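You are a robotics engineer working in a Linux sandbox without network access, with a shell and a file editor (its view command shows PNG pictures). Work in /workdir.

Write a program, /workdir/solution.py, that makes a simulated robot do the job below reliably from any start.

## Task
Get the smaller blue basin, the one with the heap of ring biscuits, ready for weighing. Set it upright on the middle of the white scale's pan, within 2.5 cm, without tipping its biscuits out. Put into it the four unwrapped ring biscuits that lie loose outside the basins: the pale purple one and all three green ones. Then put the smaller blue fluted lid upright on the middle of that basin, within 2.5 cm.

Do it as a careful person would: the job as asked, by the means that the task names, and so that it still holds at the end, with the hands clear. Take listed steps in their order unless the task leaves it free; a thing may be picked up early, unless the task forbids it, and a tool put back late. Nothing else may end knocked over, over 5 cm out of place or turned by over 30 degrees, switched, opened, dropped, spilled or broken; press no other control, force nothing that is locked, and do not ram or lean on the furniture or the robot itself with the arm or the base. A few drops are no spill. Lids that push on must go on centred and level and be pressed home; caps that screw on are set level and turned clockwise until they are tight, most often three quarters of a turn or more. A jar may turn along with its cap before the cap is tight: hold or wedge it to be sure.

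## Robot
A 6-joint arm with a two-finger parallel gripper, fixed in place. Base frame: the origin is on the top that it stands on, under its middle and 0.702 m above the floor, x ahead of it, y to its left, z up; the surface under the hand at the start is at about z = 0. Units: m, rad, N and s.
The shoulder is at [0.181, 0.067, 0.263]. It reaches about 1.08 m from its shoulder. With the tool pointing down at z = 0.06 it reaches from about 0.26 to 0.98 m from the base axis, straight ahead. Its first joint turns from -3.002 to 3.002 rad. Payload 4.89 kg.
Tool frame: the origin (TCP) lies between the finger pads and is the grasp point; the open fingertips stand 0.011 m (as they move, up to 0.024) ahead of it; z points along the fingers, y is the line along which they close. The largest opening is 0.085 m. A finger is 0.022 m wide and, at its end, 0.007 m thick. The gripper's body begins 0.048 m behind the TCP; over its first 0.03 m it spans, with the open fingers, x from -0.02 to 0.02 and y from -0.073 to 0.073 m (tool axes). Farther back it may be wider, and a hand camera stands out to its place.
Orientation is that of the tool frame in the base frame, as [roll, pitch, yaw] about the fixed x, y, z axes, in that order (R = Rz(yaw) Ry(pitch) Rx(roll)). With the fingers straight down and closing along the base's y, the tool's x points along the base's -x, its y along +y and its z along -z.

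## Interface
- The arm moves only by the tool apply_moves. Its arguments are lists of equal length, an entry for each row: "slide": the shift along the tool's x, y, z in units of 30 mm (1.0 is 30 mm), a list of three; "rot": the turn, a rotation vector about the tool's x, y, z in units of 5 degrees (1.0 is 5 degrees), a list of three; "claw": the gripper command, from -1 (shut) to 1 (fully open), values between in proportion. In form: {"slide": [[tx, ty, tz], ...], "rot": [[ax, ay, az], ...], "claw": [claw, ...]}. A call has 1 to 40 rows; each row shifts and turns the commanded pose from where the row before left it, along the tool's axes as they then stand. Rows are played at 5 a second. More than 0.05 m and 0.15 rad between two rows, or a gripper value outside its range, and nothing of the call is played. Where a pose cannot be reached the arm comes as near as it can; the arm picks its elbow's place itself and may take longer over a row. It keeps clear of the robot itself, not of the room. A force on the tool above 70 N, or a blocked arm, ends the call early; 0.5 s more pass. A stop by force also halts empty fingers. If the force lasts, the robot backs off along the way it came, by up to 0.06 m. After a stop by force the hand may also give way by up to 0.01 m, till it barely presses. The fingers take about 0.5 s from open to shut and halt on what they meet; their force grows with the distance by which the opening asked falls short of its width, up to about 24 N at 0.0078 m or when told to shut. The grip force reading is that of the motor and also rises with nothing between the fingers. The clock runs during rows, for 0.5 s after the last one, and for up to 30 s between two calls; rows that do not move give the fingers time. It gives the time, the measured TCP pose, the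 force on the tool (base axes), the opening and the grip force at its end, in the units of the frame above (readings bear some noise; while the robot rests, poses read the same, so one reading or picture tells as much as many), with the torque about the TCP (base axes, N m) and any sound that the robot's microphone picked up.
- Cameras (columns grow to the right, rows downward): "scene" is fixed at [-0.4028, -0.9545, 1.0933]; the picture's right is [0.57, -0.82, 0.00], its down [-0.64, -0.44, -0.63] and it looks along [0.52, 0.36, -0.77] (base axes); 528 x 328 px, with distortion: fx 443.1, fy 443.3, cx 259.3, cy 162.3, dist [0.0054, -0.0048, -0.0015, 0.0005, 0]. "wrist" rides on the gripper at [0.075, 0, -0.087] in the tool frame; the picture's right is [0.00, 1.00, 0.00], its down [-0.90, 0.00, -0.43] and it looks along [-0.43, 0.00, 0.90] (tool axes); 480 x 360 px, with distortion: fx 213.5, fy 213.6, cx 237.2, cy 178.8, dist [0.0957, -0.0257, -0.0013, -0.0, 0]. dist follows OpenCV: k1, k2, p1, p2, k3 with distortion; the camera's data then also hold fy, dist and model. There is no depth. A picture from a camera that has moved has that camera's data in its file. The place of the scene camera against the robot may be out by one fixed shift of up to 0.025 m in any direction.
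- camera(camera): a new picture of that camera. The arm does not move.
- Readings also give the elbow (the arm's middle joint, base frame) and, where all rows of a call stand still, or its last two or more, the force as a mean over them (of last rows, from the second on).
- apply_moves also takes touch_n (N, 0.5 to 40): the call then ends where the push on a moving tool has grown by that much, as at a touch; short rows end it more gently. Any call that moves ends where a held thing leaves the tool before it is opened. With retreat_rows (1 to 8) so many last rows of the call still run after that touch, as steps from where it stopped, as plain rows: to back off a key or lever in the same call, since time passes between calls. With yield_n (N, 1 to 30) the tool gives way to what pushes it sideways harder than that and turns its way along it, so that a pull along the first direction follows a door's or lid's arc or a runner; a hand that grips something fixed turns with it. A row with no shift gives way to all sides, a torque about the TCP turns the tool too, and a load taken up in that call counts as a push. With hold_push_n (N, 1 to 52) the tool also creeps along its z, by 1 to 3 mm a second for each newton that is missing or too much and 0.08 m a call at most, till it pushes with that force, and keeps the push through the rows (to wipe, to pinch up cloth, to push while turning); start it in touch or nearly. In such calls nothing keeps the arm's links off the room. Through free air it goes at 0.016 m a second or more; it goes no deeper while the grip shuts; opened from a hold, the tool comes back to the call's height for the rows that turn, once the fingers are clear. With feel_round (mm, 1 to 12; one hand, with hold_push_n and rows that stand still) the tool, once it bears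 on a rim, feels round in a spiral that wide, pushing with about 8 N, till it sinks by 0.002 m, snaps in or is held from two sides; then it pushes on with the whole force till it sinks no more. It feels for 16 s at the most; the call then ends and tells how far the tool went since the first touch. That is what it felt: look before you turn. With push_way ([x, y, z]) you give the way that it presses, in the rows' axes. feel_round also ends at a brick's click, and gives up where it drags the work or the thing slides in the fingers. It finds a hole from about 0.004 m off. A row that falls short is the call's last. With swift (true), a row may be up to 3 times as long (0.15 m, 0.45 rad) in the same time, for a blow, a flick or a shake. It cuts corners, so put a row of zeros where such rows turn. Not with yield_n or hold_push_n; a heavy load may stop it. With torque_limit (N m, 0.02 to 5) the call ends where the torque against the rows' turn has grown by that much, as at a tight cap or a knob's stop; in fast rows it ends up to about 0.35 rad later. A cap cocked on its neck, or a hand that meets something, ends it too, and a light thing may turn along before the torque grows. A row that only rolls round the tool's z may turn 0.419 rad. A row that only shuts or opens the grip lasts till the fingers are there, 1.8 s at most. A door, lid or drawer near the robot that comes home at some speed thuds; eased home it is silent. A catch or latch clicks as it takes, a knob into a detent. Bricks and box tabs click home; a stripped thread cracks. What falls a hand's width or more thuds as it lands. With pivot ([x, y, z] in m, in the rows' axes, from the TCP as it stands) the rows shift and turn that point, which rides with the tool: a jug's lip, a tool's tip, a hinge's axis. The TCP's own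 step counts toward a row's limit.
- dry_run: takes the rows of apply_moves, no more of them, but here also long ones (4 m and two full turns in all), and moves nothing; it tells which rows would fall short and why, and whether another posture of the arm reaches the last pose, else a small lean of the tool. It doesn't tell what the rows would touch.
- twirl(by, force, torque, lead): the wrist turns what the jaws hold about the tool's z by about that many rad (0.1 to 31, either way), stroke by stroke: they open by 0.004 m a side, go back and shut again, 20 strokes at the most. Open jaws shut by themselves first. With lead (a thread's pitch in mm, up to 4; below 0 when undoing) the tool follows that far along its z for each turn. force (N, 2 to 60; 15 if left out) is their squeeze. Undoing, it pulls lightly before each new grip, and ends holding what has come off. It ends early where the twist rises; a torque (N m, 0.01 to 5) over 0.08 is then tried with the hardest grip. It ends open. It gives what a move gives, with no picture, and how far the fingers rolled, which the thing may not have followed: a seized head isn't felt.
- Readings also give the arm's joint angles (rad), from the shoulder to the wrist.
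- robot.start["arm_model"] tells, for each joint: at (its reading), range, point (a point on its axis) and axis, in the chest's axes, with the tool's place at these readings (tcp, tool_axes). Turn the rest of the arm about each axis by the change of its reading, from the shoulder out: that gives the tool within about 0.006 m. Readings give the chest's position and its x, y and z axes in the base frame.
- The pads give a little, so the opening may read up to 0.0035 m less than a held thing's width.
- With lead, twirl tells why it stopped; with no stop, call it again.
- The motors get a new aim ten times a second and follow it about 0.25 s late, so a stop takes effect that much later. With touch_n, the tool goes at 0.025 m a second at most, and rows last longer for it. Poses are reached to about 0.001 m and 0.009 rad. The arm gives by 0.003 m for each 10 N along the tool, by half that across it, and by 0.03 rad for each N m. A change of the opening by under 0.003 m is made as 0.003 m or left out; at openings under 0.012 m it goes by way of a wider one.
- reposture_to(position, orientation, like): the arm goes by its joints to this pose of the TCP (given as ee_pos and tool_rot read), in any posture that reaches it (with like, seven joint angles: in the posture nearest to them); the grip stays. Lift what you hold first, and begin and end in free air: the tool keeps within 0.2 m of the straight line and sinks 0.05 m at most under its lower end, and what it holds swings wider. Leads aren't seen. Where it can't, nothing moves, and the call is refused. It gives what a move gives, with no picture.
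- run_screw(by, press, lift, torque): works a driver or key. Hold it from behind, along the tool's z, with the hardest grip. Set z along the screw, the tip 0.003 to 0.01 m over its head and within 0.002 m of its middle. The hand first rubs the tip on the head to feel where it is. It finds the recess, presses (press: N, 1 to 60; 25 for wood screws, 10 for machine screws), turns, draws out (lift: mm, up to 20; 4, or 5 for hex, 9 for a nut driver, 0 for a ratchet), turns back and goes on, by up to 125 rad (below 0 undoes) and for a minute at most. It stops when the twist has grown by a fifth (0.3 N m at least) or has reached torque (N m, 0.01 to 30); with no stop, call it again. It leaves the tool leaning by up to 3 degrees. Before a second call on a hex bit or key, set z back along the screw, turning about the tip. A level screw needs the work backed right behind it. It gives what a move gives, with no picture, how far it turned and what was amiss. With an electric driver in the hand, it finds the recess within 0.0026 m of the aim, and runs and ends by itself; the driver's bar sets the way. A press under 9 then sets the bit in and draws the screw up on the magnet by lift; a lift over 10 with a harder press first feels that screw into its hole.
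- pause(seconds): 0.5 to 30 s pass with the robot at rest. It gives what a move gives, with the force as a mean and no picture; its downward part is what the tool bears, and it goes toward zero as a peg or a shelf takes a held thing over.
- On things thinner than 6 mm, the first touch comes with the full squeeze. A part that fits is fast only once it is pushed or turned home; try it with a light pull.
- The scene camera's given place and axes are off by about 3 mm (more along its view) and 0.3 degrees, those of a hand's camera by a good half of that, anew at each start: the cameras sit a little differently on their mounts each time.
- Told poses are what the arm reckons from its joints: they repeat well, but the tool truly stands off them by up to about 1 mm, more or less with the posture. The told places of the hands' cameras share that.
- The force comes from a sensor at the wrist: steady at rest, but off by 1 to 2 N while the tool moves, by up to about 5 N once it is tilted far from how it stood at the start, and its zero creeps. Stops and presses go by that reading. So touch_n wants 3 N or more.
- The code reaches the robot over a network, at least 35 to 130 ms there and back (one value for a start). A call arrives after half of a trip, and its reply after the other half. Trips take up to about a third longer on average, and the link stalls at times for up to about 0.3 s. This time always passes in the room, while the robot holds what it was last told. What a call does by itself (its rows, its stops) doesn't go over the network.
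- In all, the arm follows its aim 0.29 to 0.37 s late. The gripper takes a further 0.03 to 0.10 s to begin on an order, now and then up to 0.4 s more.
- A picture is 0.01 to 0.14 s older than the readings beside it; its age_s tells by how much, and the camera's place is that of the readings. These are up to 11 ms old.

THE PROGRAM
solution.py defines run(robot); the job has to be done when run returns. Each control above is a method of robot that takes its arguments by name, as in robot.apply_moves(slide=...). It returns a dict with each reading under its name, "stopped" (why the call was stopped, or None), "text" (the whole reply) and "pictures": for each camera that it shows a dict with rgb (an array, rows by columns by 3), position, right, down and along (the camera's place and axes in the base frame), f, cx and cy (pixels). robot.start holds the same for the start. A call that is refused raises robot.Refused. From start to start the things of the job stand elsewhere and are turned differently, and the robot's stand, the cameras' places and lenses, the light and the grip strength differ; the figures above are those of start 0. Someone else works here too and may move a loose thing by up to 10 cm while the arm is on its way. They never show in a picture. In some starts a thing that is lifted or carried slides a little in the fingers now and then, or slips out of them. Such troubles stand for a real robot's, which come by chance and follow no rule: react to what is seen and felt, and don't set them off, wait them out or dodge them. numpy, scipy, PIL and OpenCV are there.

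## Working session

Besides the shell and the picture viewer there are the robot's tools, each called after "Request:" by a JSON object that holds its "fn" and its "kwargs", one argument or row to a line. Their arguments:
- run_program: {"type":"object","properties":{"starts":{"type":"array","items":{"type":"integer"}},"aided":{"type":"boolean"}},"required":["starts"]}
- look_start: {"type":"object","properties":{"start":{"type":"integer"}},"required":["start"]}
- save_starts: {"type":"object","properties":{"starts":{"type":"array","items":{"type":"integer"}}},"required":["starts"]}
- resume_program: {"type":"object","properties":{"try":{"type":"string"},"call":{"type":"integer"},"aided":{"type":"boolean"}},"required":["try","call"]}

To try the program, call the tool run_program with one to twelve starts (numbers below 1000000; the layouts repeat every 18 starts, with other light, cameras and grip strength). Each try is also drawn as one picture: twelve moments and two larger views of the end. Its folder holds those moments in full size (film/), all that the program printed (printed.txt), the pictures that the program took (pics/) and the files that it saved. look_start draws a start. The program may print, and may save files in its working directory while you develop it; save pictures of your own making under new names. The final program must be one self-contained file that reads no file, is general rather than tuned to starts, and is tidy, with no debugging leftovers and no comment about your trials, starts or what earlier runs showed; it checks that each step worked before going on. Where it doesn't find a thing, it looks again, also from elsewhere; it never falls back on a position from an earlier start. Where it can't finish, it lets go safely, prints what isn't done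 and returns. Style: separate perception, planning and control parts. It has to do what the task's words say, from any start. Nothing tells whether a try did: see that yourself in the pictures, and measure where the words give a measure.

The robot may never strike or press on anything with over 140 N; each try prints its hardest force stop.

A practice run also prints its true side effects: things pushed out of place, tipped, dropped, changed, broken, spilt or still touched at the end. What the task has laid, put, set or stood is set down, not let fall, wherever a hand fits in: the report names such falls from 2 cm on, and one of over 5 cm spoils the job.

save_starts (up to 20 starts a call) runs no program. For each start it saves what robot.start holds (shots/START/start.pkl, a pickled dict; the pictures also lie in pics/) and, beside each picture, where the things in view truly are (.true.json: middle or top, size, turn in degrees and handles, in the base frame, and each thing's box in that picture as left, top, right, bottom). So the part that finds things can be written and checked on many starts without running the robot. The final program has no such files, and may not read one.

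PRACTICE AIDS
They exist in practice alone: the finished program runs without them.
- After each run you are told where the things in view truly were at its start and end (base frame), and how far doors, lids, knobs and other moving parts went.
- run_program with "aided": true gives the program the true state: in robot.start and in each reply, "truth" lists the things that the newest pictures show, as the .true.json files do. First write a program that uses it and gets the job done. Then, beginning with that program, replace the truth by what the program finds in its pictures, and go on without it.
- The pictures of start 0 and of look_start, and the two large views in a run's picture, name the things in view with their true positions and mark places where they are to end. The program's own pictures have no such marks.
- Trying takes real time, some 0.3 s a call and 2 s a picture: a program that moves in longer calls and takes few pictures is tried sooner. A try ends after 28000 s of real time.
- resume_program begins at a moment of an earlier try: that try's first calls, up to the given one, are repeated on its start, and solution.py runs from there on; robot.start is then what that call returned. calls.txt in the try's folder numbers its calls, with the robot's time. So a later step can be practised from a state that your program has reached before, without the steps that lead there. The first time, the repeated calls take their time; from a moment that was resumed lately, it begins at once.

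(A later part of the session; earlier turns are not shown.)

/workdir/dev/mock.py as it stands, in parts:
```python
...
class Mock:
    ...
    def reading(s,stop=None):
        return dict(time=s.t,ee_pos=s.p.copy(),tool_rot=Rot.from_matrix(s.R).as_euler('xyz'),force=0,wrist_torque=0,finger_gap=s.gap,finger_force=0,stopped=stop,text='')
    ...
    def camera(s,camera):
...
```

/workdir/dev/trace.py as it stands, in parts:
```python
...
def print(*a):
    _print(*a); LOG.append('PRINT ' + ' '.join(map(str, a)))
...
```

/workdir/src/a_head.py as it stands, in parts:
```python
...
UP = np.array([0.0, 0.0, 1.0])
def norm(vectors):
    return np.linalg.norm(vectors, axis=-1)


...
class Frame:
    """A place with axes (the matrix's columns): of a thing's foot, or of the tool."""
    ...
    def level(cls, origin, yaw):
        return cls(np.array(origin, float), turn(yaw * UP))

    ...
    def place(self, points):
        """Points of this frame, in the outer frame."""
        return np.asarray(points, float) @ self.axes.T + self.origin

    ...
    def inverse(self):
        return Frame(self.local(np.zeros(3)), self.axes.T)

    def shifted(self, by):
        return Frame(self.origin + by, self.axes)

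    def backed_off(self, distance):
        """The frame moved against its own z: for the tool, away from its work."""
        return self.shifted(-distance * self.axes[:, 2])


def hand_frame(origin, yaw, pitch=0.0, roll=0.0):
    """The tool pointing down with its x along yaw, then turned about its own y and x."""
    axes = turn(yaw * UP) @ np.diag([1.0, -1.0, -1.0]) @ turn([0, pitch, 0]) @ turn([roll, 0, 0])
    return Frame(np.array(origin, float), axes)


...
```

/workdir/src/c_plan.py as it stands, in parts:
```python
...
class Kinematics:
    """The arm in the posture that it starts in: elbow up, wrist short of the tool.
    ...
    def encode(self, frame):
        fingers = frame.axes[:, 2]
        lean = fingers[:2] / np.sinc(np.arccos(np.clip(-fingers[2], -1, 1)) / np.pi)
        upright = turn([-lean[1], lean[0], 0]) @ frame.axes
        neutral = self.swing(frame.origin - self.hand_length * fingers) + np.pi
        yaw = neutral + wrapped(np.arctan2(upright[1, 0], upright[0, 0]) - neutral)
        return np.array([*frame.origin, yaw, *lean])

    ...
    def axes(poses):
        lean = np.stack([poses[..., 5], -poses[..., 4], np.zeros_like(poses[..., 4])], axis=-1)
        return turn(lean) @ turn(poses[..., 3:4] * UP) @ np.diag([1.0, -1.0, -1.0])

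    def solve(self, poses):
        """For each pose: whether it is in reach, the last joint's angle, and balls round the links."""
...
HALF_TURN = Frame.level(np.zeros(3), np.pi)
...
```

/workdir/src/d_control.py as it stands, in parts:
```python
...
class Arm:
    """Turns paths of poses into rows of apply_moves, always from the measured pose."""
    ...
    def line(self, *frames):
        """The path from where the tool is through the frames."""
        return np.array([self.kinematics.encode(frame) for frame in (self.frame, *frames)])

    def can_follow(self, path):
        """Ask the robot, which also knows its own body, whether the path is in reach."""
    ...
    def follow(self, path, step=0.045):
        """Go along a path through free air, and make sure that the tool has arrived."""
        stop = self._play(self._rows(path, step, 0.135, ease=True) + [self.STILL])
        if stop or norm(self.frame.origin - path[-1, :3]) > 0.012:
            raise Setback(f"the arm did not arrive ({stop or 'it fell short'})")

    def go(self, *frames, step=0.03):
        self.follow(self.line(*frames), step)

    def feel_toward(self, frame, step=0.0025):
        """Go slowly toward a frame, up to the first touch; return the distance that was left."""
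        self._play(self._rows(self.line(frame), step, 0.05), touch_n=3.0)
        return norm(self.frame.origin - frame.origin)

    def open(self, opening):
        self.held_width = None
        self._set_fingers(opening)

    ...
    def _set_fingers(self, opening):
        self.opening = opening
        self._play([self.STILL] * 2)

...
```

Request:
{"fn": "run_program", "kwargs": {
  "starts": [0,17],
  "aided": true
}}

```text
start 0: the program ran to its end; ended at 71 s after 80 calls; force stops 2, the hardest at 74 N; side effects: small basin is still touched; picture: runs/009_start0/film.png
truly, at the start (base frame, m): small serving basin middle [0.379, -0.406, 0.034], turned 135.0 degrees; scale pan top [0.16, -0.8, 0.043], turned 16.0 degrees; ring biscuit middle [0.578, -0.38, 0.007], turned -92.0 degrees; ring biscuit middle [0.674, -0.535, 0.008], turned -13.0 degrees; ring biscuit middle [0.187, -0.581, 0.014], turned 149.0 degrees; ring biscuit middle [0.478, -0.485, 0.008], turned 17.0 degrees; small fluted lid middle [0.335, -0.73, 0.028], turned 132.0 degrees; ring biscuit middle [0.42, -0.403, 0.025], turned 81.0 degrees; ring biscuit middle [0.376, -0.429, 0.03], turned 149.0 degrees; ring biscuit middle [0.394, -0.415, 0.017], turned -118.0 degrees; ring biscuit middle [0.349, -0.404, 0.026], turned -145.0 degrees; ring biscuit middle [0.428, -0.388, 0.011], turned 129.0 degrees; ring biscuit middle [0.369, -0.397, 0.011], turned -74.0 degrees; ring biscuit middle [0.361, -0.452, 0.011], turned -28.0 degrees; ring biscuit middle [0.317, -0.427, 0.019], turned -38.0 degrees; ring biscuit middle [0.335, -0.412, 0.011], turned 32.0 degrees
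truly, at the end (base frame, m): small serving basin middle [0.214, -0.253, 0.039], turned 140.0 degrees; scale pan top [0.16, -0.8, 0.043], turned 16.0 degrees; ring biscuit middle [0.578, -0.38, 0.007], turned -92.0 degrees; ring biscuit middle [0.674, -0.535, 0.008], turned -13.0 degrees; ring biscuit middle [0.187, -0.581, 0.014], turned 149.0 degrees; ring biscuit middle [0.478, -0.485, 0.008], turned 17.0 degrees; small fluted lid middle [0.335, -0.73, 0.028], turned 132.0 degrees; ring biscuit middle [0.232, -0.286, 0.028], turned -145.0 degrees; ring biscuit middle [0.225, -0.289, 0.013], turned 164.0 degrees; ring biscuit middle [0.25, -0.26, 0.012], turned -115.0 degrees; ring biscuit middle [0.273, -0.231, 0.012], turned -157.0 degrees; ring biscuit middle [0.248, -0.227, 0.021], turned 68.0 degrees; ring biscuit middle [0.214, -0.254, 0.015], turned -55.0 degrees; ring biscuit middle [0.189, -0.282, 0.016], turned 33.0 degrees; ring biscuit middle [0.171, -0.298, 0.024], turned -54.0 degrees; crumpled film bag middle [0.096, -0.424, 0.008], its own corners [[0.086, -0.357, 0.008], [0.032, -0.401, 0.009], [0.101, -0.487, 0.007], [0.156, -0.443, 0.007]], 100% lying open
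676, 0.0617] [2.368, -0.002, 0.836] F [2.4, 0.3, 2.6] T [0.01, 0.18, -0.16] gap 0.0412 0.0 None []
go [ 0.2225 -0.2563  0.1002] -> [0.3249, -0.35, 0.0671] [2.366, -0.002, 0.836] F [2.4, 0.6, -0.1] T [-0.11, 0.11, -0.22] gap 0.0415 0.1 None []
   BASIN 15 released [0.251, -0.284, 0.059] 141.0 40 [-0.019, 0.137] gap 0.0415
=== 44 0.07 0.063
go [ 0.1642 -0.2137  0.1262] -> [0.325, -0.3501, 0.0671] [2.366, -0.002, 0.836] F [2.1, 0.6, -0.2] T [-0.1, 0.14, -0.22] gap 0.0415 0.1 None []
go [ 0.1642 -0.2137  0.1062] -> [0.325, -0.3501, 0.0671] [2.366, -0.002, 0.836] F [1.9, 0.5, -0.1] T [-0.08, 0.15, -0.21] gap 0.0415 0.0 None []
go [ 0.1966 -0.2399  0.063 ] -> [0.3333, -0.3573, 0.0558] [2.368, -0.002, 0.836] F [1.4, 1.0, 0.6] T [-0.1, 0.17, -0.2] gap 0.0415 0.0 None []
go [ 0.1966 -0.2399  0.063 ] -> [0.3332, -0.3572, 0.056] [2.37, -0.002, 0.838] F [2.1, 0.6, 1.7] T [-0.07, 0.23, -0.2] gap 0.0 19.4 None []
   BASIN 16 shut [0.242, -0.277, 0.054] 141.0 28 [-0.014, 0.122] gap 0.0
go [ 0.1966 -0.2399  0.103 ] -> [0.333, -0.3568, 0.0956] [2.368, -0.002, 0.836] F [1.7, 0.7, -0.5] T [-0.1, 0.12, -0.2] gap 0.0 19.5 None []
   BASIN 17 lifted [0.228, -0.262, 0.037] 141.0 2 [-0.002, 0.076] gap 0.0
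go [ 0.1616 -0.2116  0.103 ] -> [0.3152, -0.3413, 0.0952] [2.368, -0.002, 0.836] F [1.9, 0.6, -0.8] T [-0.11, 0.11, -0.2] gap 0.0 19.4 None []
go [ 0.1966 -0.2399  0.143 ] -> [0.3486, -0.371, 0.1368] [2.368, -0.002, 0.838] F [1.4, 0.4, -0.6] T [-0.08, 0.07, -0.16] gap 0.0 19.1 None []
go [ 0.1966 -0.2399  0.103 ] -> [0.3482, -0.3712, 0.0958] [2.368, 0.0, 0.838] F [1.1, 0.6, -0.5] T [-0.09, 0.07, -0.14] gap 0.0 18.8 None []
   BASIN 18 shaken [0.228, -0.262, 0.037] 141.0 2 [-0.002, 0.076] gap 0.0
go [ 0.1966 -0.2399  0.075 ] -> [0.3483, -0.3713, 0.0679] [2.368, -0.002, 0.838] F [1.2, 0.5, 0.0] T [-0.05, 0.11, -0.14] gap 0.0 20.0 None []
go [ 0.1966 -0.2399  0.053 ] -> [0.3482, -0.3709, 0.0633] [2.372, -0.002, 0.836] F [1.8, 0.6, 1.1] T [0.01, 0.21, -0.16] gap 0.0 19.0 stopped in row 4: the force on the tool changed by as much as was asked; the commanded pose now lies on the row's line, as far along as the tool got []
go [ 0.3482 -0.3709  0.0633] -> [0.3486, -0.3716, 0.0639] [2.372, 0.003, 0.888] F [4.2, 0.9, 2.7] T [-0.02, 0.37, -0.34] gap 0.0415 0.1 None []
go [ 0.1642 -0.2137  0.1062] -> [0.3259, -0.352, 0.0752] [2.388, 0.012, 0.892] F [25.5, -17.7, 21.7] T [0.71, 1.03, -0.28] gap 0.0353 0.2 None []
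   BASIN 19 released [0.214, -0.253, 0.039] 140.0 5 [-0.004, 0.082] gap 0.0353

start 17: the program ran to its end; ended at 85 s after 80 calls; force stops 0; side effects: none; picture: runs/009_start17/film.png
truly, at the start (base frame, m): small serving basin middle [0.414, -0.442, 0.034], turned 135.0 degrees; scale pan top [0.195, -0.836, 0.043], turned 16.0 degrees; ring biscuit middle [0.526, -0.502, 0.007], turned 136.0 degrees; ring biscuit middle [0.687, -0.593, 0.008], turned 130.0 degrees; ring biscuit middle [0.004, -0.689, 0.014], turned 103.0 degrees; ring biscuit middle [0.472, -0.569, 0.008], turned -54.0 degrees; small fluted lid middle [0.371, -0.766, 0.028], turned 132.0 degrees; ring biscuit middle [0.455, -0.439, 0.025], turned 81.0 degrees; ring biscuit middle [0.464, -0.424, 0.011], turned 129.0 degrees; ring biscuit middle [0.412, -0.465, 0.03], turned 149.0 degrees; ring biscuit middle [0.43, -0.45, 0.017], turned -118.0 degrees; ring biscuit middle [0.384, -0.439, 0.026], turned -145.0 degrees; ring biscuit middle [0.404, -0.433, 0.011], turned -74.0 degrees; ring biscuit middle [0.37, -0.448, 0.011], turned 32.0 degrees; ring biscuit middle [0.396, -0.488, 0.011], turned -28.0 degrees; ring biscuit middle [0.352, -0.462, 0.019], turned -38.0 degrees
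truly, at the end (base frame, m): small serving basin middle [0.409, -0.438, 0.034], turned 135.0 degrees; scale pan top [0.195, -0.836, 0.043], turned 16.0 degrees; ring biscuit middle [0.526, -0.502, 0.007], turned 136.0 degrees; ring biscuit middle [0.687, -0.593, 0.008], turned 130.0 degrees; ring biscuit middle [0.004, -0.689, 0.014], turned 103.0 degrees; ring biscuit middle [0.472, -0.569, 0.008], turned -54.0 degrees; small fluted lid middle [0.371, -0.766, 0.028], turned 132.0 degrees; ring biscuit middle [0.395, -0.451, 0.026], turned -143.0 degrees; ring biscuit middle [0.374, -0.451, 0.011], turned 33.0 degrees; ring biscuit middle [0.407, -0.437, 0.011], turned -77.0 degrees; ring biscuit middle [0.366, -0.479, 0.016], turned -84.0 degrees; ring biscuit middle [0.419, -0.476, 0.017], turned 143.0 degrees; ring biscuit middle [0.46, -0.437, 0.024], turned 93.0 degrees; ring biscuit middle [0.437, -0.458, 0.011], turned -120.0 degrees; ring biscuit middle [0.395, -0.499, 0.011], turned -23.0 degrees; ring biscuit middle [0.472, -0.422, 0.011], turned 139.0 degrees
02, 0.784] F [-2.2, 0.5, 0.0] T [0.0, -0.27, 0.17] gap 0.042 0.0 None []
go [ 0.3343 -0.3623  0.1002] -> [0.3348, -0.362, 0.0998] [2.394, -0.002, 0.784] F [-1.8, 0.2, -0.6] T [-0.01, -0.26, 0.16] gap 0.042 0.1 None []
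   BASIN 15 released [0.411, -0.44, 0.034] 135.0 0 [0.0, 0.068] gap 0.042
=== 44 0.07 0.063
go [ 0.332  -0.361   0.1262] -> [0.3332, -0.361, 0.1262] [2.394, -0.002, 0.784] F [-1.7, 0.3, -0.6] T [-0.02, -0.26, 0.15] gap 0.042 0.0 None []
go [ 0.332  -0.361   0.1062] -> [0.333, -0.3612, 0.1062] [2.394, -0.002, 0.784] F [-2.0, 0.0, 0.4] T [0.06, -0.22, 0.2] gap 0.042 0.0 None []
go [ 0.3615 -0.3905  0.063 ] -> [0.3619, -0.3901, 0.0627] [2.394, -0.002, 0.782] F [-2.0, 0.8, 0.4] T [-0.02, -0.21, 0.13] gap 0.042 0.0 None []
go [ 0.3615 -0.3905  0.063 ] -> [0.3618, -0.3902, 0.0634] [2.386, -0.002, 0.784] F [-1.7, 0.5, 2.4] T [-0.2, -0.39, 0.15] gap 0.0135 42.2 None []
   BASIN 16 shut [0.411, -0.44, 0.034] 135.0 0 [0.0, 0.069] gap 0.0135
go [ 0.3615 -0.3905  0.103 ] -> [0.3618, -0.3903, 0.1017] [2.393, -0.004, 0.782] F [-1.9, 1.0, -1.6] T [-0.02, -0.2, 0.1] gap 0.0132 41.7 None []
   BASIN 17 lifted [0.411, -0.44, 0.072] 135.0 1 [0.035, 0.108] gap 0.0132
go [ 0.3297 -0.3587  0.103 ] -> [0.3304, -0.3585, 0.103] [2.391, -0.003, 0.782] F [-1.2, 0.3, -0.8] T [0.1, -0.08, 0.11] gap 0.0132 42.3 None []
go [ 0.3615 -0.3905  0.143 ] -> [0.3624, -0.3914, 0.1422] [2.393, -0.004, 0.782] F [-2.0, 0.8, -0.6] T [0.05, -0.17, 0.13] gap 0.0123 41.5 None []
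go [ 0.3615 -0.3905  0.103 ] -> [0.3622, -0.3899, 0.1025] [2.391, -0.004, 0.784] F [-1.6, 0.3, -0.9] T [0.11, -0.1, 0.15] gap 0.0123 41.6 None []
   BASIN 18 shaken [0.411, -0.439, 0.067] 135.0 5 [0.026, 0.107] gap 0.0123
go [ 0.3615 -0.3905  0.075 ] -> [0.3614, -0.3892, 0.0744] [2.391, -0.004, 0.784] F [-1.8, 0.4, -0.9] T [0.11, -0.14, 0.16] gap 0.0123 41.6 None []
go [ 0.3615 -0.3905  0.053 ] -> [0.3618, -0.3901, 0.0729] [2.386, -0.001, 0.784] F [-2.0, 0.7, 0.3] T [-0.07, -0.28, 0.15] gap 0.0123 41.7 stopped in row 3: the force on the tool changed by as much as was asked; the commanded pose now lies on the row's line, as far along as the tool got []
go [ 0.3618 -0.3901  0.0729] -> [0.3617, -0.39, 0.0727] [2.384, -0.002, 0.784] F [-1.8, 0.4, -0.3] T [-0.01, -0.25, 0.16] gap 0.0423 0.1 None []
go [ 0.332  -0.361   0.1062] -> [0.3319, -0.3605, 0.1058] [2.383, -0.002, 0.783] F [-2.0, 0.5, -0.5] T [-0.03, -0.28, 0.15] gap 0.0423 0.1 None []
   BASIN 19 released [0.409, -0.438, 0.034] 135.0 0 [0.0, 0.068] gap 0.0423
```

```bash
cd /workdir && for s in 0 17; do echo START $s; grep -E "===|BASIN|stopped" runs/009_start$s/printed.txt | cut -c1-210; done; sed -n 1,22p runs/009_start0/printed.txt | cut -c1-220
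```

```text
START 0
=== 44 0.067 0.06
go [ 0.3316 -0.3586  0.06  ] -> [0.3482, -0.361, 0.1015] [2.429, 0.096, 1.035] F [1.8, 0.9, 0.7] T [-0.07, 0.16, -0.18] gap 0.0415 0.1 stopped in row 12: the force on the tool changed by as much as was asked; t
   BASIN 0 shut [0.379, -0.406, 0.034] 135.0 0 [0.0, 0.068] gap 0.0
   BASIN 1 lifted [0.379, -0.406, 0.034] 135.0 0 [0.0, 0.068] gap 0.0
   BASIN 2 shaken [0.379, -0.406, 0.034] 135.0 0 [0.0, 0.068] gap 0.0
go [ 0.3316 -0.3586  0.05  ] -> [0.3468, -0.3732, 0.0722] [2.375, 0.0, 0.788] F [1.7, 0.6, -0.2] T [-0.08, 0.13, -0.18] gap 0.0 19.7 stopped in row 2: the force on the tool changed by as much as was asked; the 
   BASIN 3 released [0.348, -0.372, 0.034] 138.0 0 [0.0, 0.068] gap 0.0418
=== 38 0.067 0.058
go [ 0.2982 -0.3272  0.058 ] -> [0.3145, -0.3411, 0.0933] [2.375, 0.002, 0.787] F [1.6, 0.5, -0.6] T [-0.08, 0.11, -0.18] gap 0.0418 0.2 stopped in row 3: the force on the tool changed by as much as was asked; 
   BASIN 4 shut [0.345, -0.369, 0.034] 137.0 0 [0.0, 0.068] gap 0.0
   BASIN 5 lifted [0.345, -0.369, 0.034] 137.0 0 [0.0, 0.068] gap 0.0
   BASIN 6 shaken [0.345, -0.369, 0.034] 137.0 0 [0.0, 0.068] gap 0.0
go [ 0.2982 -0.3272  0.048 ] -> [0.3386, -0.3629, 0.0632] [2.485, -0.005, 0.84] F [1.5, 0.1, 1.1] T [-0.01, 0.16, -0.13] gap 0.0 18.1 stopped in row 4: the force on the tool changed by as much as was asked; the
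   BASIN 7 released [0.319, -0.344, 0.034] 138.0 0 [0.0, 0.068] gap 0.0428
=== 50 0.067 0.061
go [ 0.2692 -0.2992  0.061 ] -> [0.3062, -0.3344, 0.0801] [2.482, -0.002, 0.84] F [1.3, 0.0, 1.0] T [-0.01, 0.19, -0.12] gap 0.0425 0.0 stopped in row 3: the force on the tool changed by as much as was asked; t
   BASIN 8 shut [0.32, -0.345, 0.034] 138.0 0 [0.0, 0.068] gap 0.0
   BASIN 9 lifted [0.32, -0.345, 0.034] 138.0 0 [0.0, 0.068] gap 0.0
   BASIN 10 shaken [0.32, -0.345, 0.034] 138.0 0 [0.0, 0.068] gap 0.0
go [ 0.2692 -0.2992  0.073 ] -> [0.3335, -0.3596, 0.051] [2.478, 0.007, 0.84] F [1.3, 0.4, 0.6] T [-0.02, 0.16, -0.12] gap 0.0 0.0 stopped in row 1: the force on the tool passed its limit at 70 N (the readings 
go [ 0.2692 -0.2992  0.051 ] -> [0.3331, -0.3591, 0.0513] [2.475, 0.007, 0.841] F [1.1, -0.5, 0.0] T [0.02, 0.06, -0.06] gap 0.0 0.0 stopped in row 1: the force on the tool changed by as much as was asked; the 
   BASIN 11 released [0.301, -0.327, 0.034] 138.0 1 [0.0, 0.069] gap 0.0437
=== 44 0.064 0.057
go [ 0.2534 -0.2842  0.057 ] -> [0.3113, -0.338, 0.0606] [2.496, 0.005, 0.839] F [0.9, 0.5, -0.3] T [-0.07, 0.06, -0.12] gap 0.0418 0.0 stopped in row 2: the force on the tool changed by as much as was asked; t
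   BASIN 12 shut [0.299, -0.325, 0.034] 139.0 0 [0.0, 0.068] gap 0.0
   BASIN 13 lifted [0.299, -0.325, 0.034] 139.0 0 [0.0, 0.068] gap 0.0
   BASIN 14 shaken [0.292, -0.324, 0.059] 142.0 39 [-0.019, 0.136] gap 0.0
go [ 0.2534 -0.2842  0.069 ] -> [0.3438, -0.3679, 0.0605] [2.497, 0.019, 0.844] F [1.8, -0.4, 3.1] T [-0.04, 0.2, -0.11] gap 0.0 0.0 stopped in row 1: the force on the tool passed its limit at 74 N (the reading
go [ 0.2534 -0.2842  0.047 ] -> [0.3437, -0.3677, 0.0606] [2.485, 0.019, 0.845] F [1.7, 0.1, 1.0] T [-0.06, 0.17, -0.14] gap 0.0 0.0 stopped in row 1: the force on the tool changed by as much as was asked; the 
   BASIN 15 released [0.251, -0.284, 0.059] 141.0 40 [-0.019, 0.137] gap 0.0415
=== 44 0.07 0.063
   BASIN 16 shut [0.242, -0.277, 0.054] 141.0 28 [-0.014, 0.122] gap 0.0
   BASIN 17 lifted [0.228, -0.262, 0.037] 141.0 2 [-0.002, 0.076] gap 0.0
   BASIN 18 shaken [0.228, -0.262, 0.037] 141.0 2 [-0.002, 0.076] gap 0.0
go [ 0.1966 -0.2399  0.053 ] -> [0.3482, -0.3709, 0.0633] [2.372, -0.002, 0.836] F [1.8, 0.6, 1.1] T [0.01, 0.21, -0.16] gap 0.0 19.0 stopped in row 4: the force on the tool changed by as much as was asked; the
   BASIN 19 released [0.214, -0.253, 0.039] 140.0 5 [-0.004, 0.082] gap 0.0353
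START 17
=== 44 0.067 0.06
   BASIN 0 shut [0.416, -0.443, 0.037] 135.0 2 [-0.001, 0.074] gap 0.0144
   BASIN 1 lifted [0.415, -0.443, 0.077] 135.0 2 [0.039, 0.115] gap 0.0141
   BASIN 2 shaken [0.416, -0.442, 0.077] 135.0 2 [0.039, 0.115] gap 0.0141
   BASIN 3 released [0.416, -0.442, 0.034] 135.0 0 [0.0, 0.068] gap 0.042
=== 38 0.067 0.058
   BASIN 4 shut [0.419, -0.445, 0.036] 135.0 2 [-0.001, 0.073] gap 0.0144
   BASIN 5 lifted [0.415, -0.441, 0.065] 135.0 11 [0.016, 0.114] gap 0.012
   BASIN 6 shaken [0.414, -0.44, 0.061] 135.0 13 [0.009, 0.113] gap 0.0117
go [ 0.3686 -0.3946  0.048 ] -> [0.3677, -0.3946, 0.086] [2.443, 0.005, 0.789] F [-1.2, 0.1, 2.6] T [-0.23, -0.63, 0.12] gap 0.012 41.7 stopped in row 1: the force on the tool changed by as much as was asked; t
   BASIN 7 released [0.411, -0.437, 0.034] 135.0 0 [0.0, 0.068] gap 0.0417
=== 50 0.067 0.061
   BASIN 8 shut [0.411, -0.437, 0.034] 135.0 0 [0.0, 0.068] gap 0.0129
   BASIN 9 lifted [0.401, -0.428, 0.052] 135.0 19 [-0.006, 0.111] gap 0.0096
   BASIN 10 shaken [0.403, -0.43, 0.053] 135.0 19 [-0.006, 0.112] gap 0.0096
   BASIN 11 released [0.409, -0.437, 0.034] 135.0 0 [0.0, 0.068] gap 0.0423
=== 44 0.064 0.057
   BASIN 12 shut [0.412, -0.44, 0.036] 135.0 2 [-0.001, 0.073] gap 0.0132
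   BASIN 13 lifted [0.4, -0.428, 0.052] 135.0 23 [-0.011, 0.115] gap 0.0096
   BASIN 14 shaken [0.399, -0.427, 0.052] 135.0 25 [-0.013, 0.117] gap 0.0093
go [ 0.3637 -0.3917  0.047 ] -> [0.3535, -0.3816, 0.0753] [2.389, -0.003, 0.784] F [-1.9, 0.6, 1.4] T [-0.14, -0.38, 0.12] gap 0.0132 41.7 stopped in row 9: the force on the tool changed by as much as was asked
   BASIN 15 released [0.411, -0.44, 0.034] 135.0 0 [0.0, 0.068] gap 0.042
=== 44 0.07 0.063
   BASIN 16 shut [0.411, -0.44, 0.034] 135.0 0 [0.0, 0.069] gap 0.0135
   BASIN 17 lifted [0.411, -0.44, 0.072] 135.0 1 [0.035, 0.108] gap 0.0132
   BASIN 18 shaken [0.411, -0.439, 0.067] 135.0 5 [0.026, 0.107] gap 0.0123
go [ 0.3615 -0.3905  0.053 ] -> [0.3618, -0.3901, 0.0729] [2.386, -0.001, 0.784] F [-2.0, 0.7, 0.3] T [-0.07, -0.28, 0.15] gap 0.0123 41.7 stopped in row 3: the force on the tool changed by as much as was asked
   BASIN 19 released [0.409, -0.438, 0.034] 135.0 0 [0.0, 0.068] gap 0.0423
=== 44 0.067 0.06
go [ 0.3022 -0.3292  0.1232] -> [0.3178, -0.3375, 0.1472] [2.428, 0.098, 1.033] F [1.5, 1.0, 0.0] T [-0.09, 0.15, -0.16] gap 0.0415 0.0 None []
go [ 0.3022 -0.3292  0.1032] -> [0.3178, -0.3375, 0.1462] [2.428, 0.098, 1.035] F [1.7, 0.7, -0.1] T [-0.08, 0.16, -0.17] gap 0.0415 0.0 None []
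go [ 0.3316 -0.3586  0.06  ] -> [0.3482, -0.361, 0.1015] [2.429, 0.096, 1.035] F [1.8, 0.9, 0.7] T [-0.07, 0.16, -0.18] gap 0.0415 0.1 stopped in row 12: the force on the tool changed by as much as was asked; the command
go [ 0.3482 -0.361   0.1015] -> [0.3486, -0.3609, 0.1012] [2.374, 0.0, 0.787] F [1.7, -0.1, -0.1] T [-0.01, 0.14, -0.14] gap 0.0 19.5 None []
   BASIN 0 shut [0.379, -0.406, 0.034] 135.0 0 [0.0, 0.068] gap 0.0
go [ 0.3316 -0.3586  0.1   ] -> [0.3323, -0.3584, 0.1002] [2.374, 0.0, 0.787] F [1.7, 0.2, -0.2] T [-0.03, 0.13, -0.17] gap 0.0 19.5 None []
   BASIN 1 lifted [0.379, -0.406, 0.034] 135.0 0 [0.0, 0.068] gap 0.0
go [ 0.2998 -0.3268  0.1   ] -> [0.3151, -0.3418, 0.1003] [2.374, 0.0, 0.787] F [1.4, 0.4, -0.7] T [-0.09, 0.08, -0.14] gap 0.0 19.5 None []
go [ 0.3316 -0.3586  0.14  ] -> [0.3472, -0.3737, 0.1405] [2.376, -0.002, 0.787] F [1.5, 0.6, -0.7] T [-0.1, 0.08, -0.18] gap 0.0 19.3 None []
go [ 0.3316 -0.3586  0.1   ] -> [0.3469, -0.3732, 0.0999] [2.376, 0.0, 0.787] F [1.4, 0.3, 0.0] T [-0.04, 0.11, -0.13] gap 0.0 19.5 None []
   BASIN 2 shaken [0.379, -0.406, 0.034] 135.0 0 [0.0, 0.068] gap 0.0
go [ 0.3316 -0.3586  0.072 ] -> [0.347, -0.3738, 0.0727] [2.374, 0.0, 0.787] F [1.0, 0.3, -0.1] T [-0.05, 0.07, -0.12] gap 0.0 18.9 None []
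go [ 0.3316 -0.3586  0.05  ] -> [0.3468, -0.3732, 0.0722] [2.375, 0.0, 0.788] F [1.7, 0.6, -0.2] T [-0.08, 0.13, -0.18] gap 0.0 19.7 stopped in row 2: the force on the tool changed by as much as was asked; the commanded 
go [ 0.3468 -0.3732  0.0722] -> [0.3468, -0.373, 0.0731] [2.37, 0.002, 0.787] F [0.9, 1.8, 2.7] T [0.0, 0.19, -0.19] gap 0.0418 0.1 None []
go [ 0.3022 -0.3292  0.1032] -> [0.3162, -0.3439, 0.0929] [2.367, 0.004, 0.787] F [1.6, -0.2, -0.1] T [-0.07, 0.1, -0.15] gap 0.0418 0.0 None []
   BASIN 3 released [0.348, -0.372, 0.034] 138.0 0 [0.0, 0.068] gap 0.0418
=== 38 0.067 0.058
go [ 0.2708 -0.3025  0.1253] -> [0.3134, -0.3409, 0.0951] [2.375, 0.0, 0.787] F [1.5, 0.6, 0.1] T [-0.06, 0.08, -0.15] gap 0.0418 0.1 None []
go [ 0.2708 -0.3025  0.1053] -> [0.3136, -0.3409, 0.0944] [2.375, 0.002, 0.787] F [1.3, -0.1, 1.2] T [0.0, 0.13, -0.12] gap 0.0418 0.1 None []
go [ 0.2982 -0.3272  0.058 ] -> [0.3145, -0.3411, 0.0933] [2.375, 0.002, 0.787] F [1.6, 0.5, -0.6] T [-0.08, 0.11, -0.18] gap 0.0418 0.2 stopped in row 3: the force on the tool changed by as much as was asked; the comman
go [ 0.3145 -0.3411  0.0933] -> [0.3145, -0.3416, 0.0926] [2.482, -0.004, 0.839] F [1.5, 0.4, 0.1] T [-0.05, 0.15, -0.14] gap 0.0 18.3 None []
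```

View /workdir/runs/009_start0/film.png

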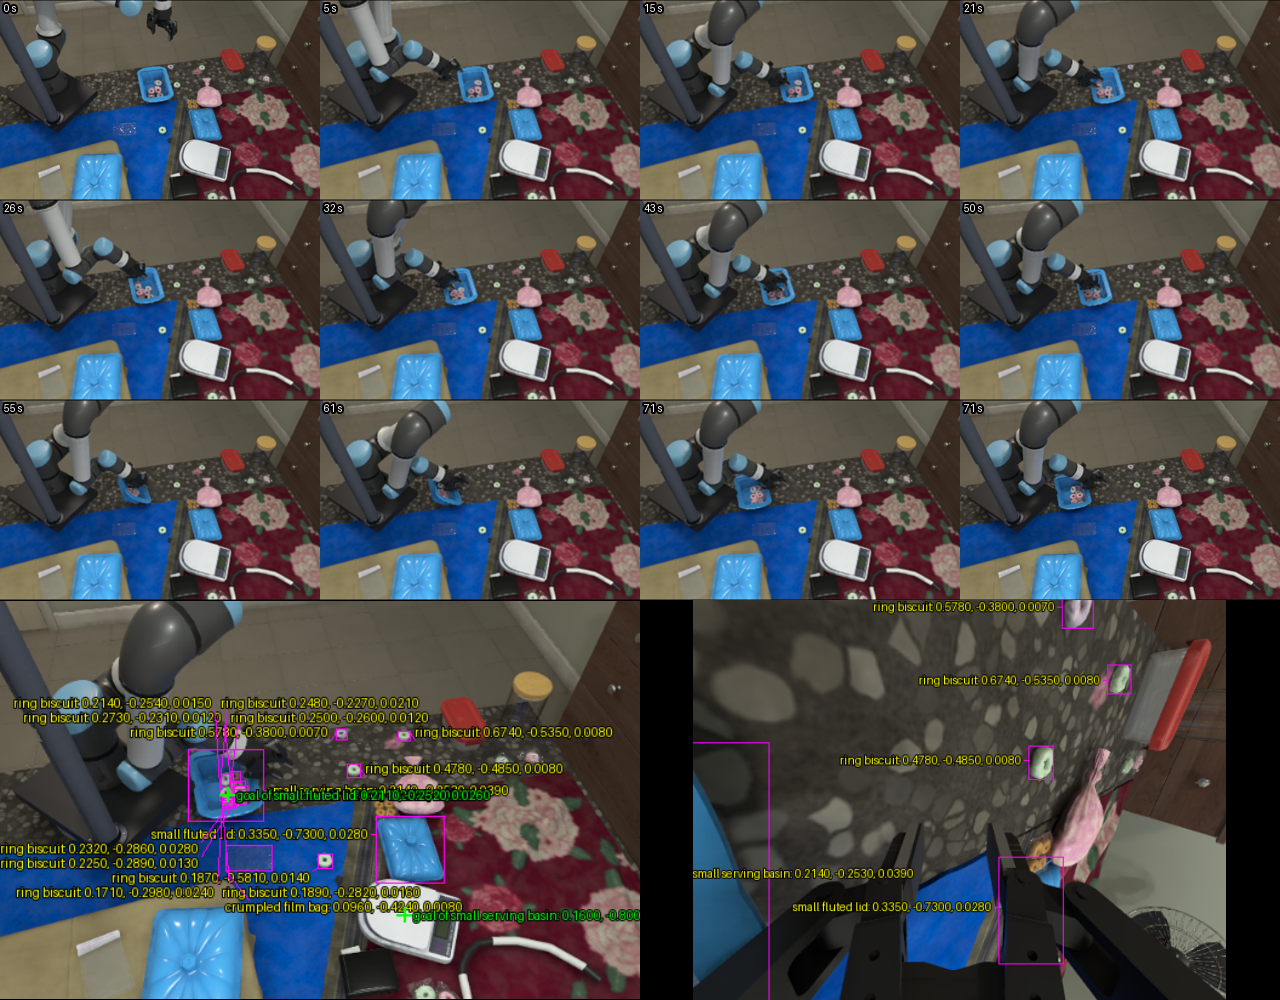

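```bash
cd /workdir && cat > dev/exp_grip.py <<'EOF'

def run(robot):
    kin = Kinematics(robot.start); arm = Arm(robot, kin)
    def truth(camera='wrist'):
        c = robot.camera(camera=camera)
        return [t for t in c['truth'] if t['name'] == 'small serving basin'][0]
    def frame(t): return Frame.level([*t['centre'][:2], 0], np.radians(t['yaw']))
    t = [t for t in robot.start['truth'] if t['name'] == 'small serving basin'][0]
    home = frame(t)
    variants = [(8.5, 0.0685, 0.0605), (8.5, 0.0696, 0.068), (8.5, 0.0705, 0.074), (44, 0.067, 0.060)]
    shift = int(abs(robot.start['ee_pos'][2]) * 1e4) % 3
    for roll, x, z in variants[shift:3] + variants[:shift] + variants[3:]:
        basin = frame(t)
        grips = [basin @ wall @ hand_frame([x, 0, z], way * np.pi / 2, roll=way * np.radians(roll)) for way in (1, -1) for wall in (Frame.level(np.zeros(3), 0), HALF_TURN)]
        grips = [g for g in grips if norm(g.origin[:2] - kin.base[:2]) > norm(basin.origin[:2] - kin.base[:2])]
        grip = min(grips, key=lambda g: abs(kin.solve(kin.encode(g)[None])[1][0]))
        path = arm.line(grip.backed_off(0.06).shifted(0.04 * UP), grip.backed_off(0.06), grip)
        if not arm.can_follow(path):
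            print('out of reach', roll); continue
        arm.open(0.042); arm.follow(path[:-1])
        if arm.feel_toward(grip, 0.005) > 0.005:
            print('touch', roll); arm.go(grip.backed_off(0.06)); continue
        arm._set_fingers(0); gaps = [arm.gap]
        grip = home @ basin.inverse() @ grip
        up = grip.shifted(0.045 * UP)
        swung = Frame.level(home.origin, 0) @ Frame.level(home.axes[:, 0] * 0.04, -0.3) @ Frame.level(-home.origin, 0) @ up.shifted(0.02 * UP)
        for k, goal in enumerate([up, swung, up, swung, up, swung, up]):
            arm.go(goal, step=0.02); gaps.append(arm.gap)
            if abs(gaps[-1] - gaps[-2]) > 0.0005 or k == 6:
                t = truth(); print('    move', k, 'rel', np.round(1000 * (grip @ goal.inverse()).place(t['centre']) - 1000 * home.origin), 'tilt', t['tilt'], 'dyaw', round(t['yaw'] - np.degrees((goal @ grip.inverse() @ home).yaw)), arm.reading['stopped'], arm.reading['wrist_torque'])
            if arm.gap < 0.005: break
        print((roll, x, z), 'squeeze', arm.reading['finger_force'], 'gaps', gaps)
        if arm.gap > 0.005:
            arm.feel_toward(grip.shifted(-0.005 * UP), 0.004)
        arm.open(0.042); arm.go(arm.frame.backed_off(0.06)); t = truth()
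EOF
cat src/a_head.py src/b1_camera.py src/c_plan.py src/d_control.py dev/exp_grip.py > solution.py
```

```text
(no output)
```

Request:
{"fn": "run_program", "kwargs": {
  "starts": [0,12,17,3],
  "aided": true
}}

```text
start 0: the program ran to its end; ended at 107 s after 69 calls; force stops 0; side effects: none; picture: runs/010_start0/film.png
truly, at the start (base frame, m): small serving basin middle [0.379, -0.406, 0.034], turned 135.0 degrees; scale pan top [0.16, -0.8, 0.043], turned 16.0 degrees; ring biscuit middle [0.578, -0.38, 0.007], turned -92.0 degrees; ring biscuit middle [0.674, -0.535, 0.008], turned -13.0 degrees; ring biscuit middle [0.187, -0.581, 0.014], turned 149.0 degrees; ring biscuit middle [0.478, -0.485, 0.008], turned 17.0 degrees; small fluted lid middle [0.335, -0.73, 0.028], turned 132.0 degrees; ring biscuit middle [0.42, -0.403, 0.025], turned 81.0 degrees; ring biscuit middle [0.376, -0.429, 0.03], turned 149.0 degrees; ring biscuit middle [0.394, -0.415, 0.017], turned -118.0 degrees; ring biscuit middle [0.349, -0.404, 0.026], turned -145.0 degrees; ring biscuit middle [0.428, -0.388, 0.011], turned 129.0 degrees; ring biscuit middle [0.369, -0.397, 0.011], turned -74.0 degrees; ring biscuit middle [0.361, -0.452, 0.011], turned -28.0 degrees; ring biscuit middle [0.317, -0.427, 0.019], turned -38.0 degrees; ring biscuit middle [0.335, -0.412, 0.011], turned 32.0 degrees
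truly, at the end (base frame, m): small serving basin middle [0.378, -0.405, 0.034], turned 135.0 degrees; scale pan top [0.16, -0.8, 0.043], turned 16.0 degrees; ring biscuit middle [0.578, -0.38, 0.007], turned -92.0 degrees; ring biscuit middle [0.674, -0.535, 0.008], turned -13.0 degrees; ring biscuit middle [0.187, -0.581, 0.014], turned 149.0 degrees; ring biscuit middle [0.478, -0.485, 0.008], turned 17.0 degrees; small fluted lid middle [0.335, -0.73, 0.028], turned 132.0 degrees; ring biscuit middle [0.427, -0.405, 0.024], turned 79.0 degrees; ring biscuit middle [0.399, -0.414, 0.011], turned -120.0 degrees; ring biscuit middle [0.377, -0.428, 0.017], turned 141.0 degrees; ring biscuit middle [0.427, -0.386, 0.011], turned 131.0 degrees; ring biscuit middle [0.356, -0.454, 0.011], turned -26.0 degrees; ring biscuit middle [0.364, -0.389, 0.011], turned -76.0 degrees; ring biscuit middle [0.343, -0.396, 0.026], turned -148.0 degrees; four-ring packet middle [0.406, -0.622, 0.012], turned 128.0 degrees; ring biscuit middle [0.33, -0.404, 0.011], turned 31.0 degrees
    move 6 rel [ 0.  0. 32.] tilt 1 dyaw 0 None [-0.02, -0.09, -0.01]
(8.5, 0.0685, 0.0605) squeeze 24.0 gaps [0.0211, 0.0211, 0.0211, 0.0211, 0.0211, 0.0211, 0.0211, 0.0211]
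    move 6 rel [-0. -0. 31.] tilt 2 dyaw 0 None [-0.04, -0.12, 0.0]
(8.5, 0.0696, 0.068) squeeze 23.8 gaps [0.0211, 0.0211, 0.0211, 0.0211, 0.0211, 0.0211, 0.0211, 0.0211]
    move 0 rel [ 1.  1. 32.] tilt 2 dyaw 0 None [0.01, -0.02, 0.0]
    move 6 rel [ 1.  1. 30.] tilt 3 dyaw 0 None [-0.07, -0.13, 0.0]
(8.5, 0.0705, 0.074) squeeze 23.5 gaps [0.0217, 0.0211, 0.0211, 0.0211, 0.0211, 0.0211, 0.0211, 0.0211]
    move 6 rel [-2.  2. 35.] tilt 2 dyaw 0 None [0.18, -0.01, -0.07]
(44, 0.067, 0.06) squeeze 23.7 gaps [0.0139, 0.0139, 0.0139, 0.0139, 0.0139, 0.0139, 0.0139, 0.0139]

start 12: the program ran to its end; ended at 104 s after 86 calls; force stops 0; side effects: none; picture: runs/010_start12/film.png
truly, at the start (base frame, m): small serving basin middle [0.379, -0.406, 0.034], turned 135.0 degrees; scale pan top [0.16, -0.8, 0.043], turned 16.0 degrees; ring biscuit middle [0.573, -0.364, 0.007], turned 44.0 degrees; ring biscuit middle [0.667, -0.753, 0.008], turned 114.0 degrees; ring biscuit middle [0.21, -0.497, 0.014], turned -89.0 degrees; ring biscuit middle [0.521, -0.462, 0.008], turned -122.0 degrees; small fluted lid middle [0.335, -0.73, 0.028], turned 132.0 degrees; ring biscuit middle [0.376, -0.429, 0.03], turned 149.0 degrees; ring biscuit middle [0.42, -0.403, 0.025], turned 81.0 degrees; ring biscuit middle [0.394, -0.415, 0.017], turned -118.0 degrees; ring biscuit middle [0.349, -0.404, 0.026], turned -145.0 degrees; ring biscuit middle [0.428, -0.388, 0.011], turned 129.0 degrees; ring biscuit middle [0.361, -0.452, 0.011], turned -28.0 degrees; ring biscuit middle [0.369, -0.397, 0.011], turned -74.0 degrees; ring biscuit middle [0.317, -0.427, 0.019], turned -38.0 degrees; ring biscuit middle [0.335, -0.412, 0.011], turned 32.0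 degrees
truly, at the end (base frame, m): small serving basin middle [0.378, -0.404, 0.034], turned 135.0 degrees; ring biscuit middle [0.573, -0.364, 0.007], turned 44.0 degrees; ring biscuit middle [0.667, -0.753, 0.008], turned 114.0 degrees; ring biscuit middle [0.521, -0.462, 0.008], turned -122.0 degrees; small fluted lid middle [0.335, -0.73, 0.028], turned 132.0 degrees; ring biscuit middle [0.366, -0.417, 0.011], turned 161.0 degrees; ring biscuit middle [0.393, -0.389, 0.011], turned -52.0 degrees; ring biscuit middle [0.34, -0.445, 0.011], turned -45.0 degrees; ring biscuit middle [0.338, -0.395, 0.026], turned -149.0 degrees; ring biscuit middle [0.356, -0.38, 0.011], turned -83.0 degrees; ring biscuit middle [0.379, -0.356, 0.018], turned 152.0 degrees; ring biscuit middle [0.33, -0.406, 0.011], turned 30.0 degrees; four-ring packet middle [0.406, -0.622, 0.012], turned 128.0 degrees; ring biscuit middle [0.313, -0.425, 0.018], turned -28.0 degrees; ring biscuit middle [0.4, -0.343, 0.011], turned 144.0 degrees; full carrier bag middle [0.515, -0.652, 0.029], turned 123.0 degrees
    move 0 rel [ 14. -14.   9.] tilt 27 dyaw 0 None [0.17, 0.19, -0.01]
    move 1 rel [ 28. -28.  -4.] tilt 45 dyaw 0 None [0.03, -0.07, 0.0]
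    move 2 rel [ 19. -19.  11.] tilt 32 dyaw -1 None [0.29, 0.43, -0.03]
    move 3 rel [ 26. -27.  -5.] tilt 44 dyaw 0 None [0.15, 0.02, -0.01]
    move 4 rel [ 18. -18.  11.] tilt 32 dyaw 0 None [0.35, 0.18, 0.04]
    move 5 rel [ 25. -24.  -2.] tilt 41 dyaw 0 None [0.07, -0.05, -0.01]
    move 6 rel [ 19. -20.  11.] tilt 33 dyaw 0 None [0.43, 0.27, 0.09]
(8.5, 0.0705, 0.074) squeeze 24.8 gaps [0.0215, 0.0159, 0.0115, 0.0144, 0.0115, 0.0148, 0.0118, 0.0141]
    move 0 rel [ 14. -12.   8.] tilt 25 dyaw 0 None [0.0, 0.02, 0.0]
    move 1 rel [ 18. -18.  -1.] tilt 34 dyaw 0 None [0.06, -0.04, 0.0]
    move 2 rel [ 14. -13.   8.] tilt 27 dyaw 0 None [0.34, 0.38, 0.02]
    move 3 rel [ 19. -17.  -5.] tilt 35 dyaw 0 None [0.06, -0.03, 0.0]
    move 4 rel [ 14. -13.   8.] tilt 27 dyaw 0 None [0.32, 0.46, 0.0]
    move 5 rel [ 20. -18.  -4.] tilt 34 dyaw 0 None [0.03, -0.05, 0.0]
    move 6 rel [ 14. -12.   8.] tilt 26 dyaw 0 None [0.33, 0.36, -0.08]
(8.5, 0.0685, 0.0605) squeeze 24.7 gaps [0.0211, 0.0178, 0.0141, 0.0159, 0.0141, 0.0155, 0.0141, 0.0155]
    move 0 rel [ 14. -16.   9.] tilt 29 dyaw 0 None [0.28, 0.15, -0.03]
    move 1 rel [ 22. -23.  -1.] tilt 38 dyaw 0 None [0.1, -0.03, 0.0]
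    move 2 rel [ 16. -17.  10.] tilt 30 dyaw 0 None [0.38, 0.33, 0.1]
    move 3 rel [ 21. -22.  -3.] tilt 38 dyaw 0 None [0.05, -0.09, -0.01]
    move 4 rel [ 16. -16.  10.] tilt 30 dyaw 0 None [0.45, 0.32, 0.09]
    move 5 rel [ 22. -22.  -2.] tilt 38 dyaw -1 None [0.04, -0.06, -0.01]
    move 6 rel [ 16. -17.  10.] tilt 30 dyaw 0 None [0.39, 0.3, 0.07]
(8.5, 0.0696, 0.068) squeeze 25.5 gaps [0.0211, 0.0163, 0.0129, 0.0148, 0.0133, 0.0148, 0.0133, 0.0148]
    move 6 rel [-1.  2. 38.] tilt 3 dyaw 0 None [-0.14, -0.35, -0.12]
(44, 0.067, 0.06) squeeze 25.0 gaps [0.0144, 0.0144, 0.0144, 0.0144, 0.0144, 0.0144, 0.0144, 0.0144]

start 17: the program ran to its end; ended at 105 s after 71 calls; force stops 0; side effects: none; picture: runs/010_start17/film.png
truly, at the start (base frame, m): small serving basin middle [0.414, -0.442, 0.034], turned 135.0 degrees; scale pan top [0.195, -0.836, 0.043], turned 16.0 degrees; ring biscuit middle [0.526, -0.502, 0.007], turned 136.0 degrees; ring biscuit middle [0.687, -0.593, 0.008], turned 130.0 degrees; ring biscuit middle [0.004, -0.689, 0.014], turned 103.0 degrees; ring biscuit middle [0.472, -0.569, 0.008], turned -54.0 degrees; small fluted lid middle [0.371, -0.766, 0.028], turned 132.0 degrees; ring biscuit middle [0.455, -0.439, 0.025], turned 81.0 degrees; ring biscuit middle [0.464, -0.424, 0.011], turned 129.0 degrees; ring biscuit middle [0.412, -0.465, 0.03], turned 149.0 degrees; ring biscuit middle [0.43, -0.45, 0.017], turned -118.0 degrees; ring biscuit middle [0.384, -0.439, 0.026], turned -145.0 degrees; ring biscuit middle [0.404, -0.433, 0.011], turned -74.0 degrees; ring biscuit middle [0.37, -0.448, 0.011], turned 32.0 degrees; ring biscuit middle [0.396, -0.488, 0.011], turned -28.0 degrees; ring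 biscuit middle [0.352, -0.462, 0.019], turned -38.0 degrees
truly, at the end (base frame, m): small serving basin middle [0.413, -0.441, 0.034], turned 135.0 degrees; scale pan top [0.195, -0.836, 0.043], turned 16.0 degrees; ring biscuit middle [0.526, -0.502, 0.007], turned 136.0 degrees; ring biscuit middle [0.687, -0.593, 0.008], turned 130.0 degrees; ring biscuit middle [0.004, -0.689, 0.014], turned 103.0 degrees; ring biscuit middle [0.472, -0.569, 0.008], turned -54.0 degrees; small fluted lid middle [0.371, -0.766, 0.028], turned 132.0 degrees; ring biscuit middle [0.424, -0.434, 0.011], turned -113.0 degrees; ring biscuit middle [0.401, -0.448, 0.017], turned 160.0 degrees; ring biscuit middle [0.449, -0.408, 0.011], turned 91.0 degrees; ring biscuit middle [0.376, -0.478, 0.011], turned -35.0 degrees; ring biscuit middle [0.373, -0.432, 0.026], turned -134.0 degrees; ring biscuit middle [0.392, -0.415, 0.011], turned -53.0 degrees; four-ring packet middle [0.442, -0.657, 0.012], turned 128.0 degrees; ring biscuit middle [0.365, -0.441, 0.011], turned 33.0 degrees; ring biscuit middle [0.347, -0.46, 0.017], turned -45.0 degrees
    move 6 rel [-1. -1. 31.] tilt 3 dyaw 0 None [-0.04, -0.05, -0.02]
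(8.5, 0.0705, 0.074) squeeze 42.1 gaps [0.0216, 0.0213, 0.0213, 0.0213, 0.0213, 0.0213, 0.0213, 0.0213]
    move 0 rel [ 9. -9. 15.] tilt 19 dyaw 0 None [-0.1, -0.07, -0.01]
    move 6 rel [ 9. -9. 15.] tilt 20 dyaw 0 None [-0.09, -0.08, 0.0]
(8.5, 0.0685, 0.0605) squeeze 37.2 gaps [0.0216, 0.0207, 0.0207, 0.0207, 0.0207, 0.0207, 0.0207, 0.0207]
    move 6 rel [ 0.  0. 32.] tilt 2 dyaw 0 None [-0.07, -0.08, 0.0]
(8.5, 0.0696, 0.068) squeeze 42.0 gaps [0.0213, 0.0213, 0.0213, 0.0213, 0.0213, 0.0213, 0.0213, 0.0213]
    move 0 rel [-2.  2. 33.] tilt 1 dyaw 0 None [-0.09, 0.17, 0.13]
    move 4 rel [-2.  2. 25.] tilt 4 dyaw 0 None [-0.11, 0.08, 0.07]
    move 6 rel [-3.  2. 25.] tilt 4 dyaw 0 None [-0.16, 0.14, 0.14]
(44, 0.067, 0.06) squeeze 42.2 gaps [0.0144, 0.0135, 0.0135, 0.0135, 0.0135, 0.0123, 0.0123, 0.0123]

start 3: the program ran to its end; ended at 110 s after 69 calls; force stops 0; side effects: none; picture: runs/010_start3/film.png
truly, at the start (base frame, m): small serving basin middle [0.414, -0.442, 0.034], turned 135.0 degrees; scale pan top [0.195, -0.836, 0.043], turned 16.0 degrees; ring biscuit middle [0.484, -0.571, 0.007], turned 66.0 degrees; ring biscuit middle [0.767, -0.583, 0.008], turned -179.0 degrees; ring biscuit middle [0.081, -0.601, 0.014], turned -31.0 degrees; ring biscuit middle [0.541, -0.493, 0.008], turned -161.0 degrees; small fluted lid middle [0.371, -0.766, 0.028], turned 132.0 degrees; ring biscuit middle [0.412, -0.465, 0.03], turned 149.0 degrees; ring biscuit middle [0.384, -0.439, 0.026], turned -145.0 degrees; ring biscuit middle [0.455, -0.439, 0.025], turned 81.0 degrees; ring biscuit middle [0.43, -0.45, 0.017], turned -118.0 degrees; ring biscuit middle [0.404, -0.433, 0.011], turned -74.0 degrees; ring biscuit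 middle [0.464, -0.424, 0.011], turned 129.0 degrees; ring biscuit middle [0.352, -0.462, 0.019], turned -38.0 degrees; ring biscuit middle [0.37, -0.448, 0.011], turned 32.0 degrees; ring biscuit middle [0.396, -0.488, 0.011], turned -28.0 degrees
truly, at the end (base frame, m): small serving basin middle [0.411, -0.44, 0.034], turned 135.0 degrees; scale pan top [0.195, -0.836, 0.043], turned 16.0 degrees; ring biscuit middle [0.484, -0.571, 0.007], turned 66.0 degrees; ring biscuit middle [0.767, -0.583, 0.008], turned -179.0 degrees; ring biscuit middle [0.081, -0.601, 0.014], turned -31.0 degrees; ring biscuit middle [0.541, -0.493, 0.008], turned -161.0 degrees; small fluted lid middle [0.371, -0.766, 0.028], turned 132.0 degrees; ring biscuit middle [0.457, -0.442, 0.017], turned 86.0 degrees; ring biscuit middle [0.402, -0.459, 0.018], turned 161.0 degrees; ring biscuit middle [0.422, -0.444, 0.011], turned -121.0 degrees; ring biscuit middle [0.388, -0.492, 0.011], turned -24.0 degrees; ring biscuit middle [0.456, -0.415, 0.011], turned 133.0 degrees; ring biscuit middle [0.374, -0.43, 0.026], turned -139.0 degrees; ring biscuit middle [0.393, -0.421, 0.011], turned -71.0 degrees; four-ring packet middle [0.442, -0.657, 0.012], turned 128.0 degrees; ring biscuit middle [0.349, -0.464, 0.017], turned -45.0 degrees
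    move 0 rel [-0.  1. 32.] tilt 1 dyaw 0 None [-0.2, -0.1, 0.01]
    move 6 rel [ 1.  2. 32.] tilt 2 dyaw 0 None [-0.13, -0.19, 0.01]
(8.5, 0.0705, 0.074) squeeze 21.0 gaps [0.0218, 0.0211, 0.0211, 0.0211, 0.0211, 0.0211, 0.0211, 0.0211]
    move 6 rel [-1.  1. 31.] tilt 1 dyaw 0 None [-0.21, -0.11, 0.02]
(8.5, 0.0685, 0.0605) squeeze 20.6 gaps [0.0211, 0.0211, 0.0211, 0.0211, 0.0211, 0.0211, 0.0211, 0.0211]
    move 6 rel [-1.  1. 32.] tilt 1 dyaw 0 None [-0.18, -0.18, 0.0]
(8.5, 0.0696, 0.068) squeeze 21.0 gaps [0.0211, 0.0211, 0.0211, 0.0211, 0.0211, 0.0211, 0.0211, 0.0211]
    move 6 rel [-1.  2. 37.] tilt 3 dyaw 0 None [-0.17, -0.14, 0.08]
(44, 0.067, 0.06) squeeze 20.6 gaps [0.0143, 0.0143, 0.0143, 0.0143, 0.0143, 0.0143, 0.0143, 0.0143]
```

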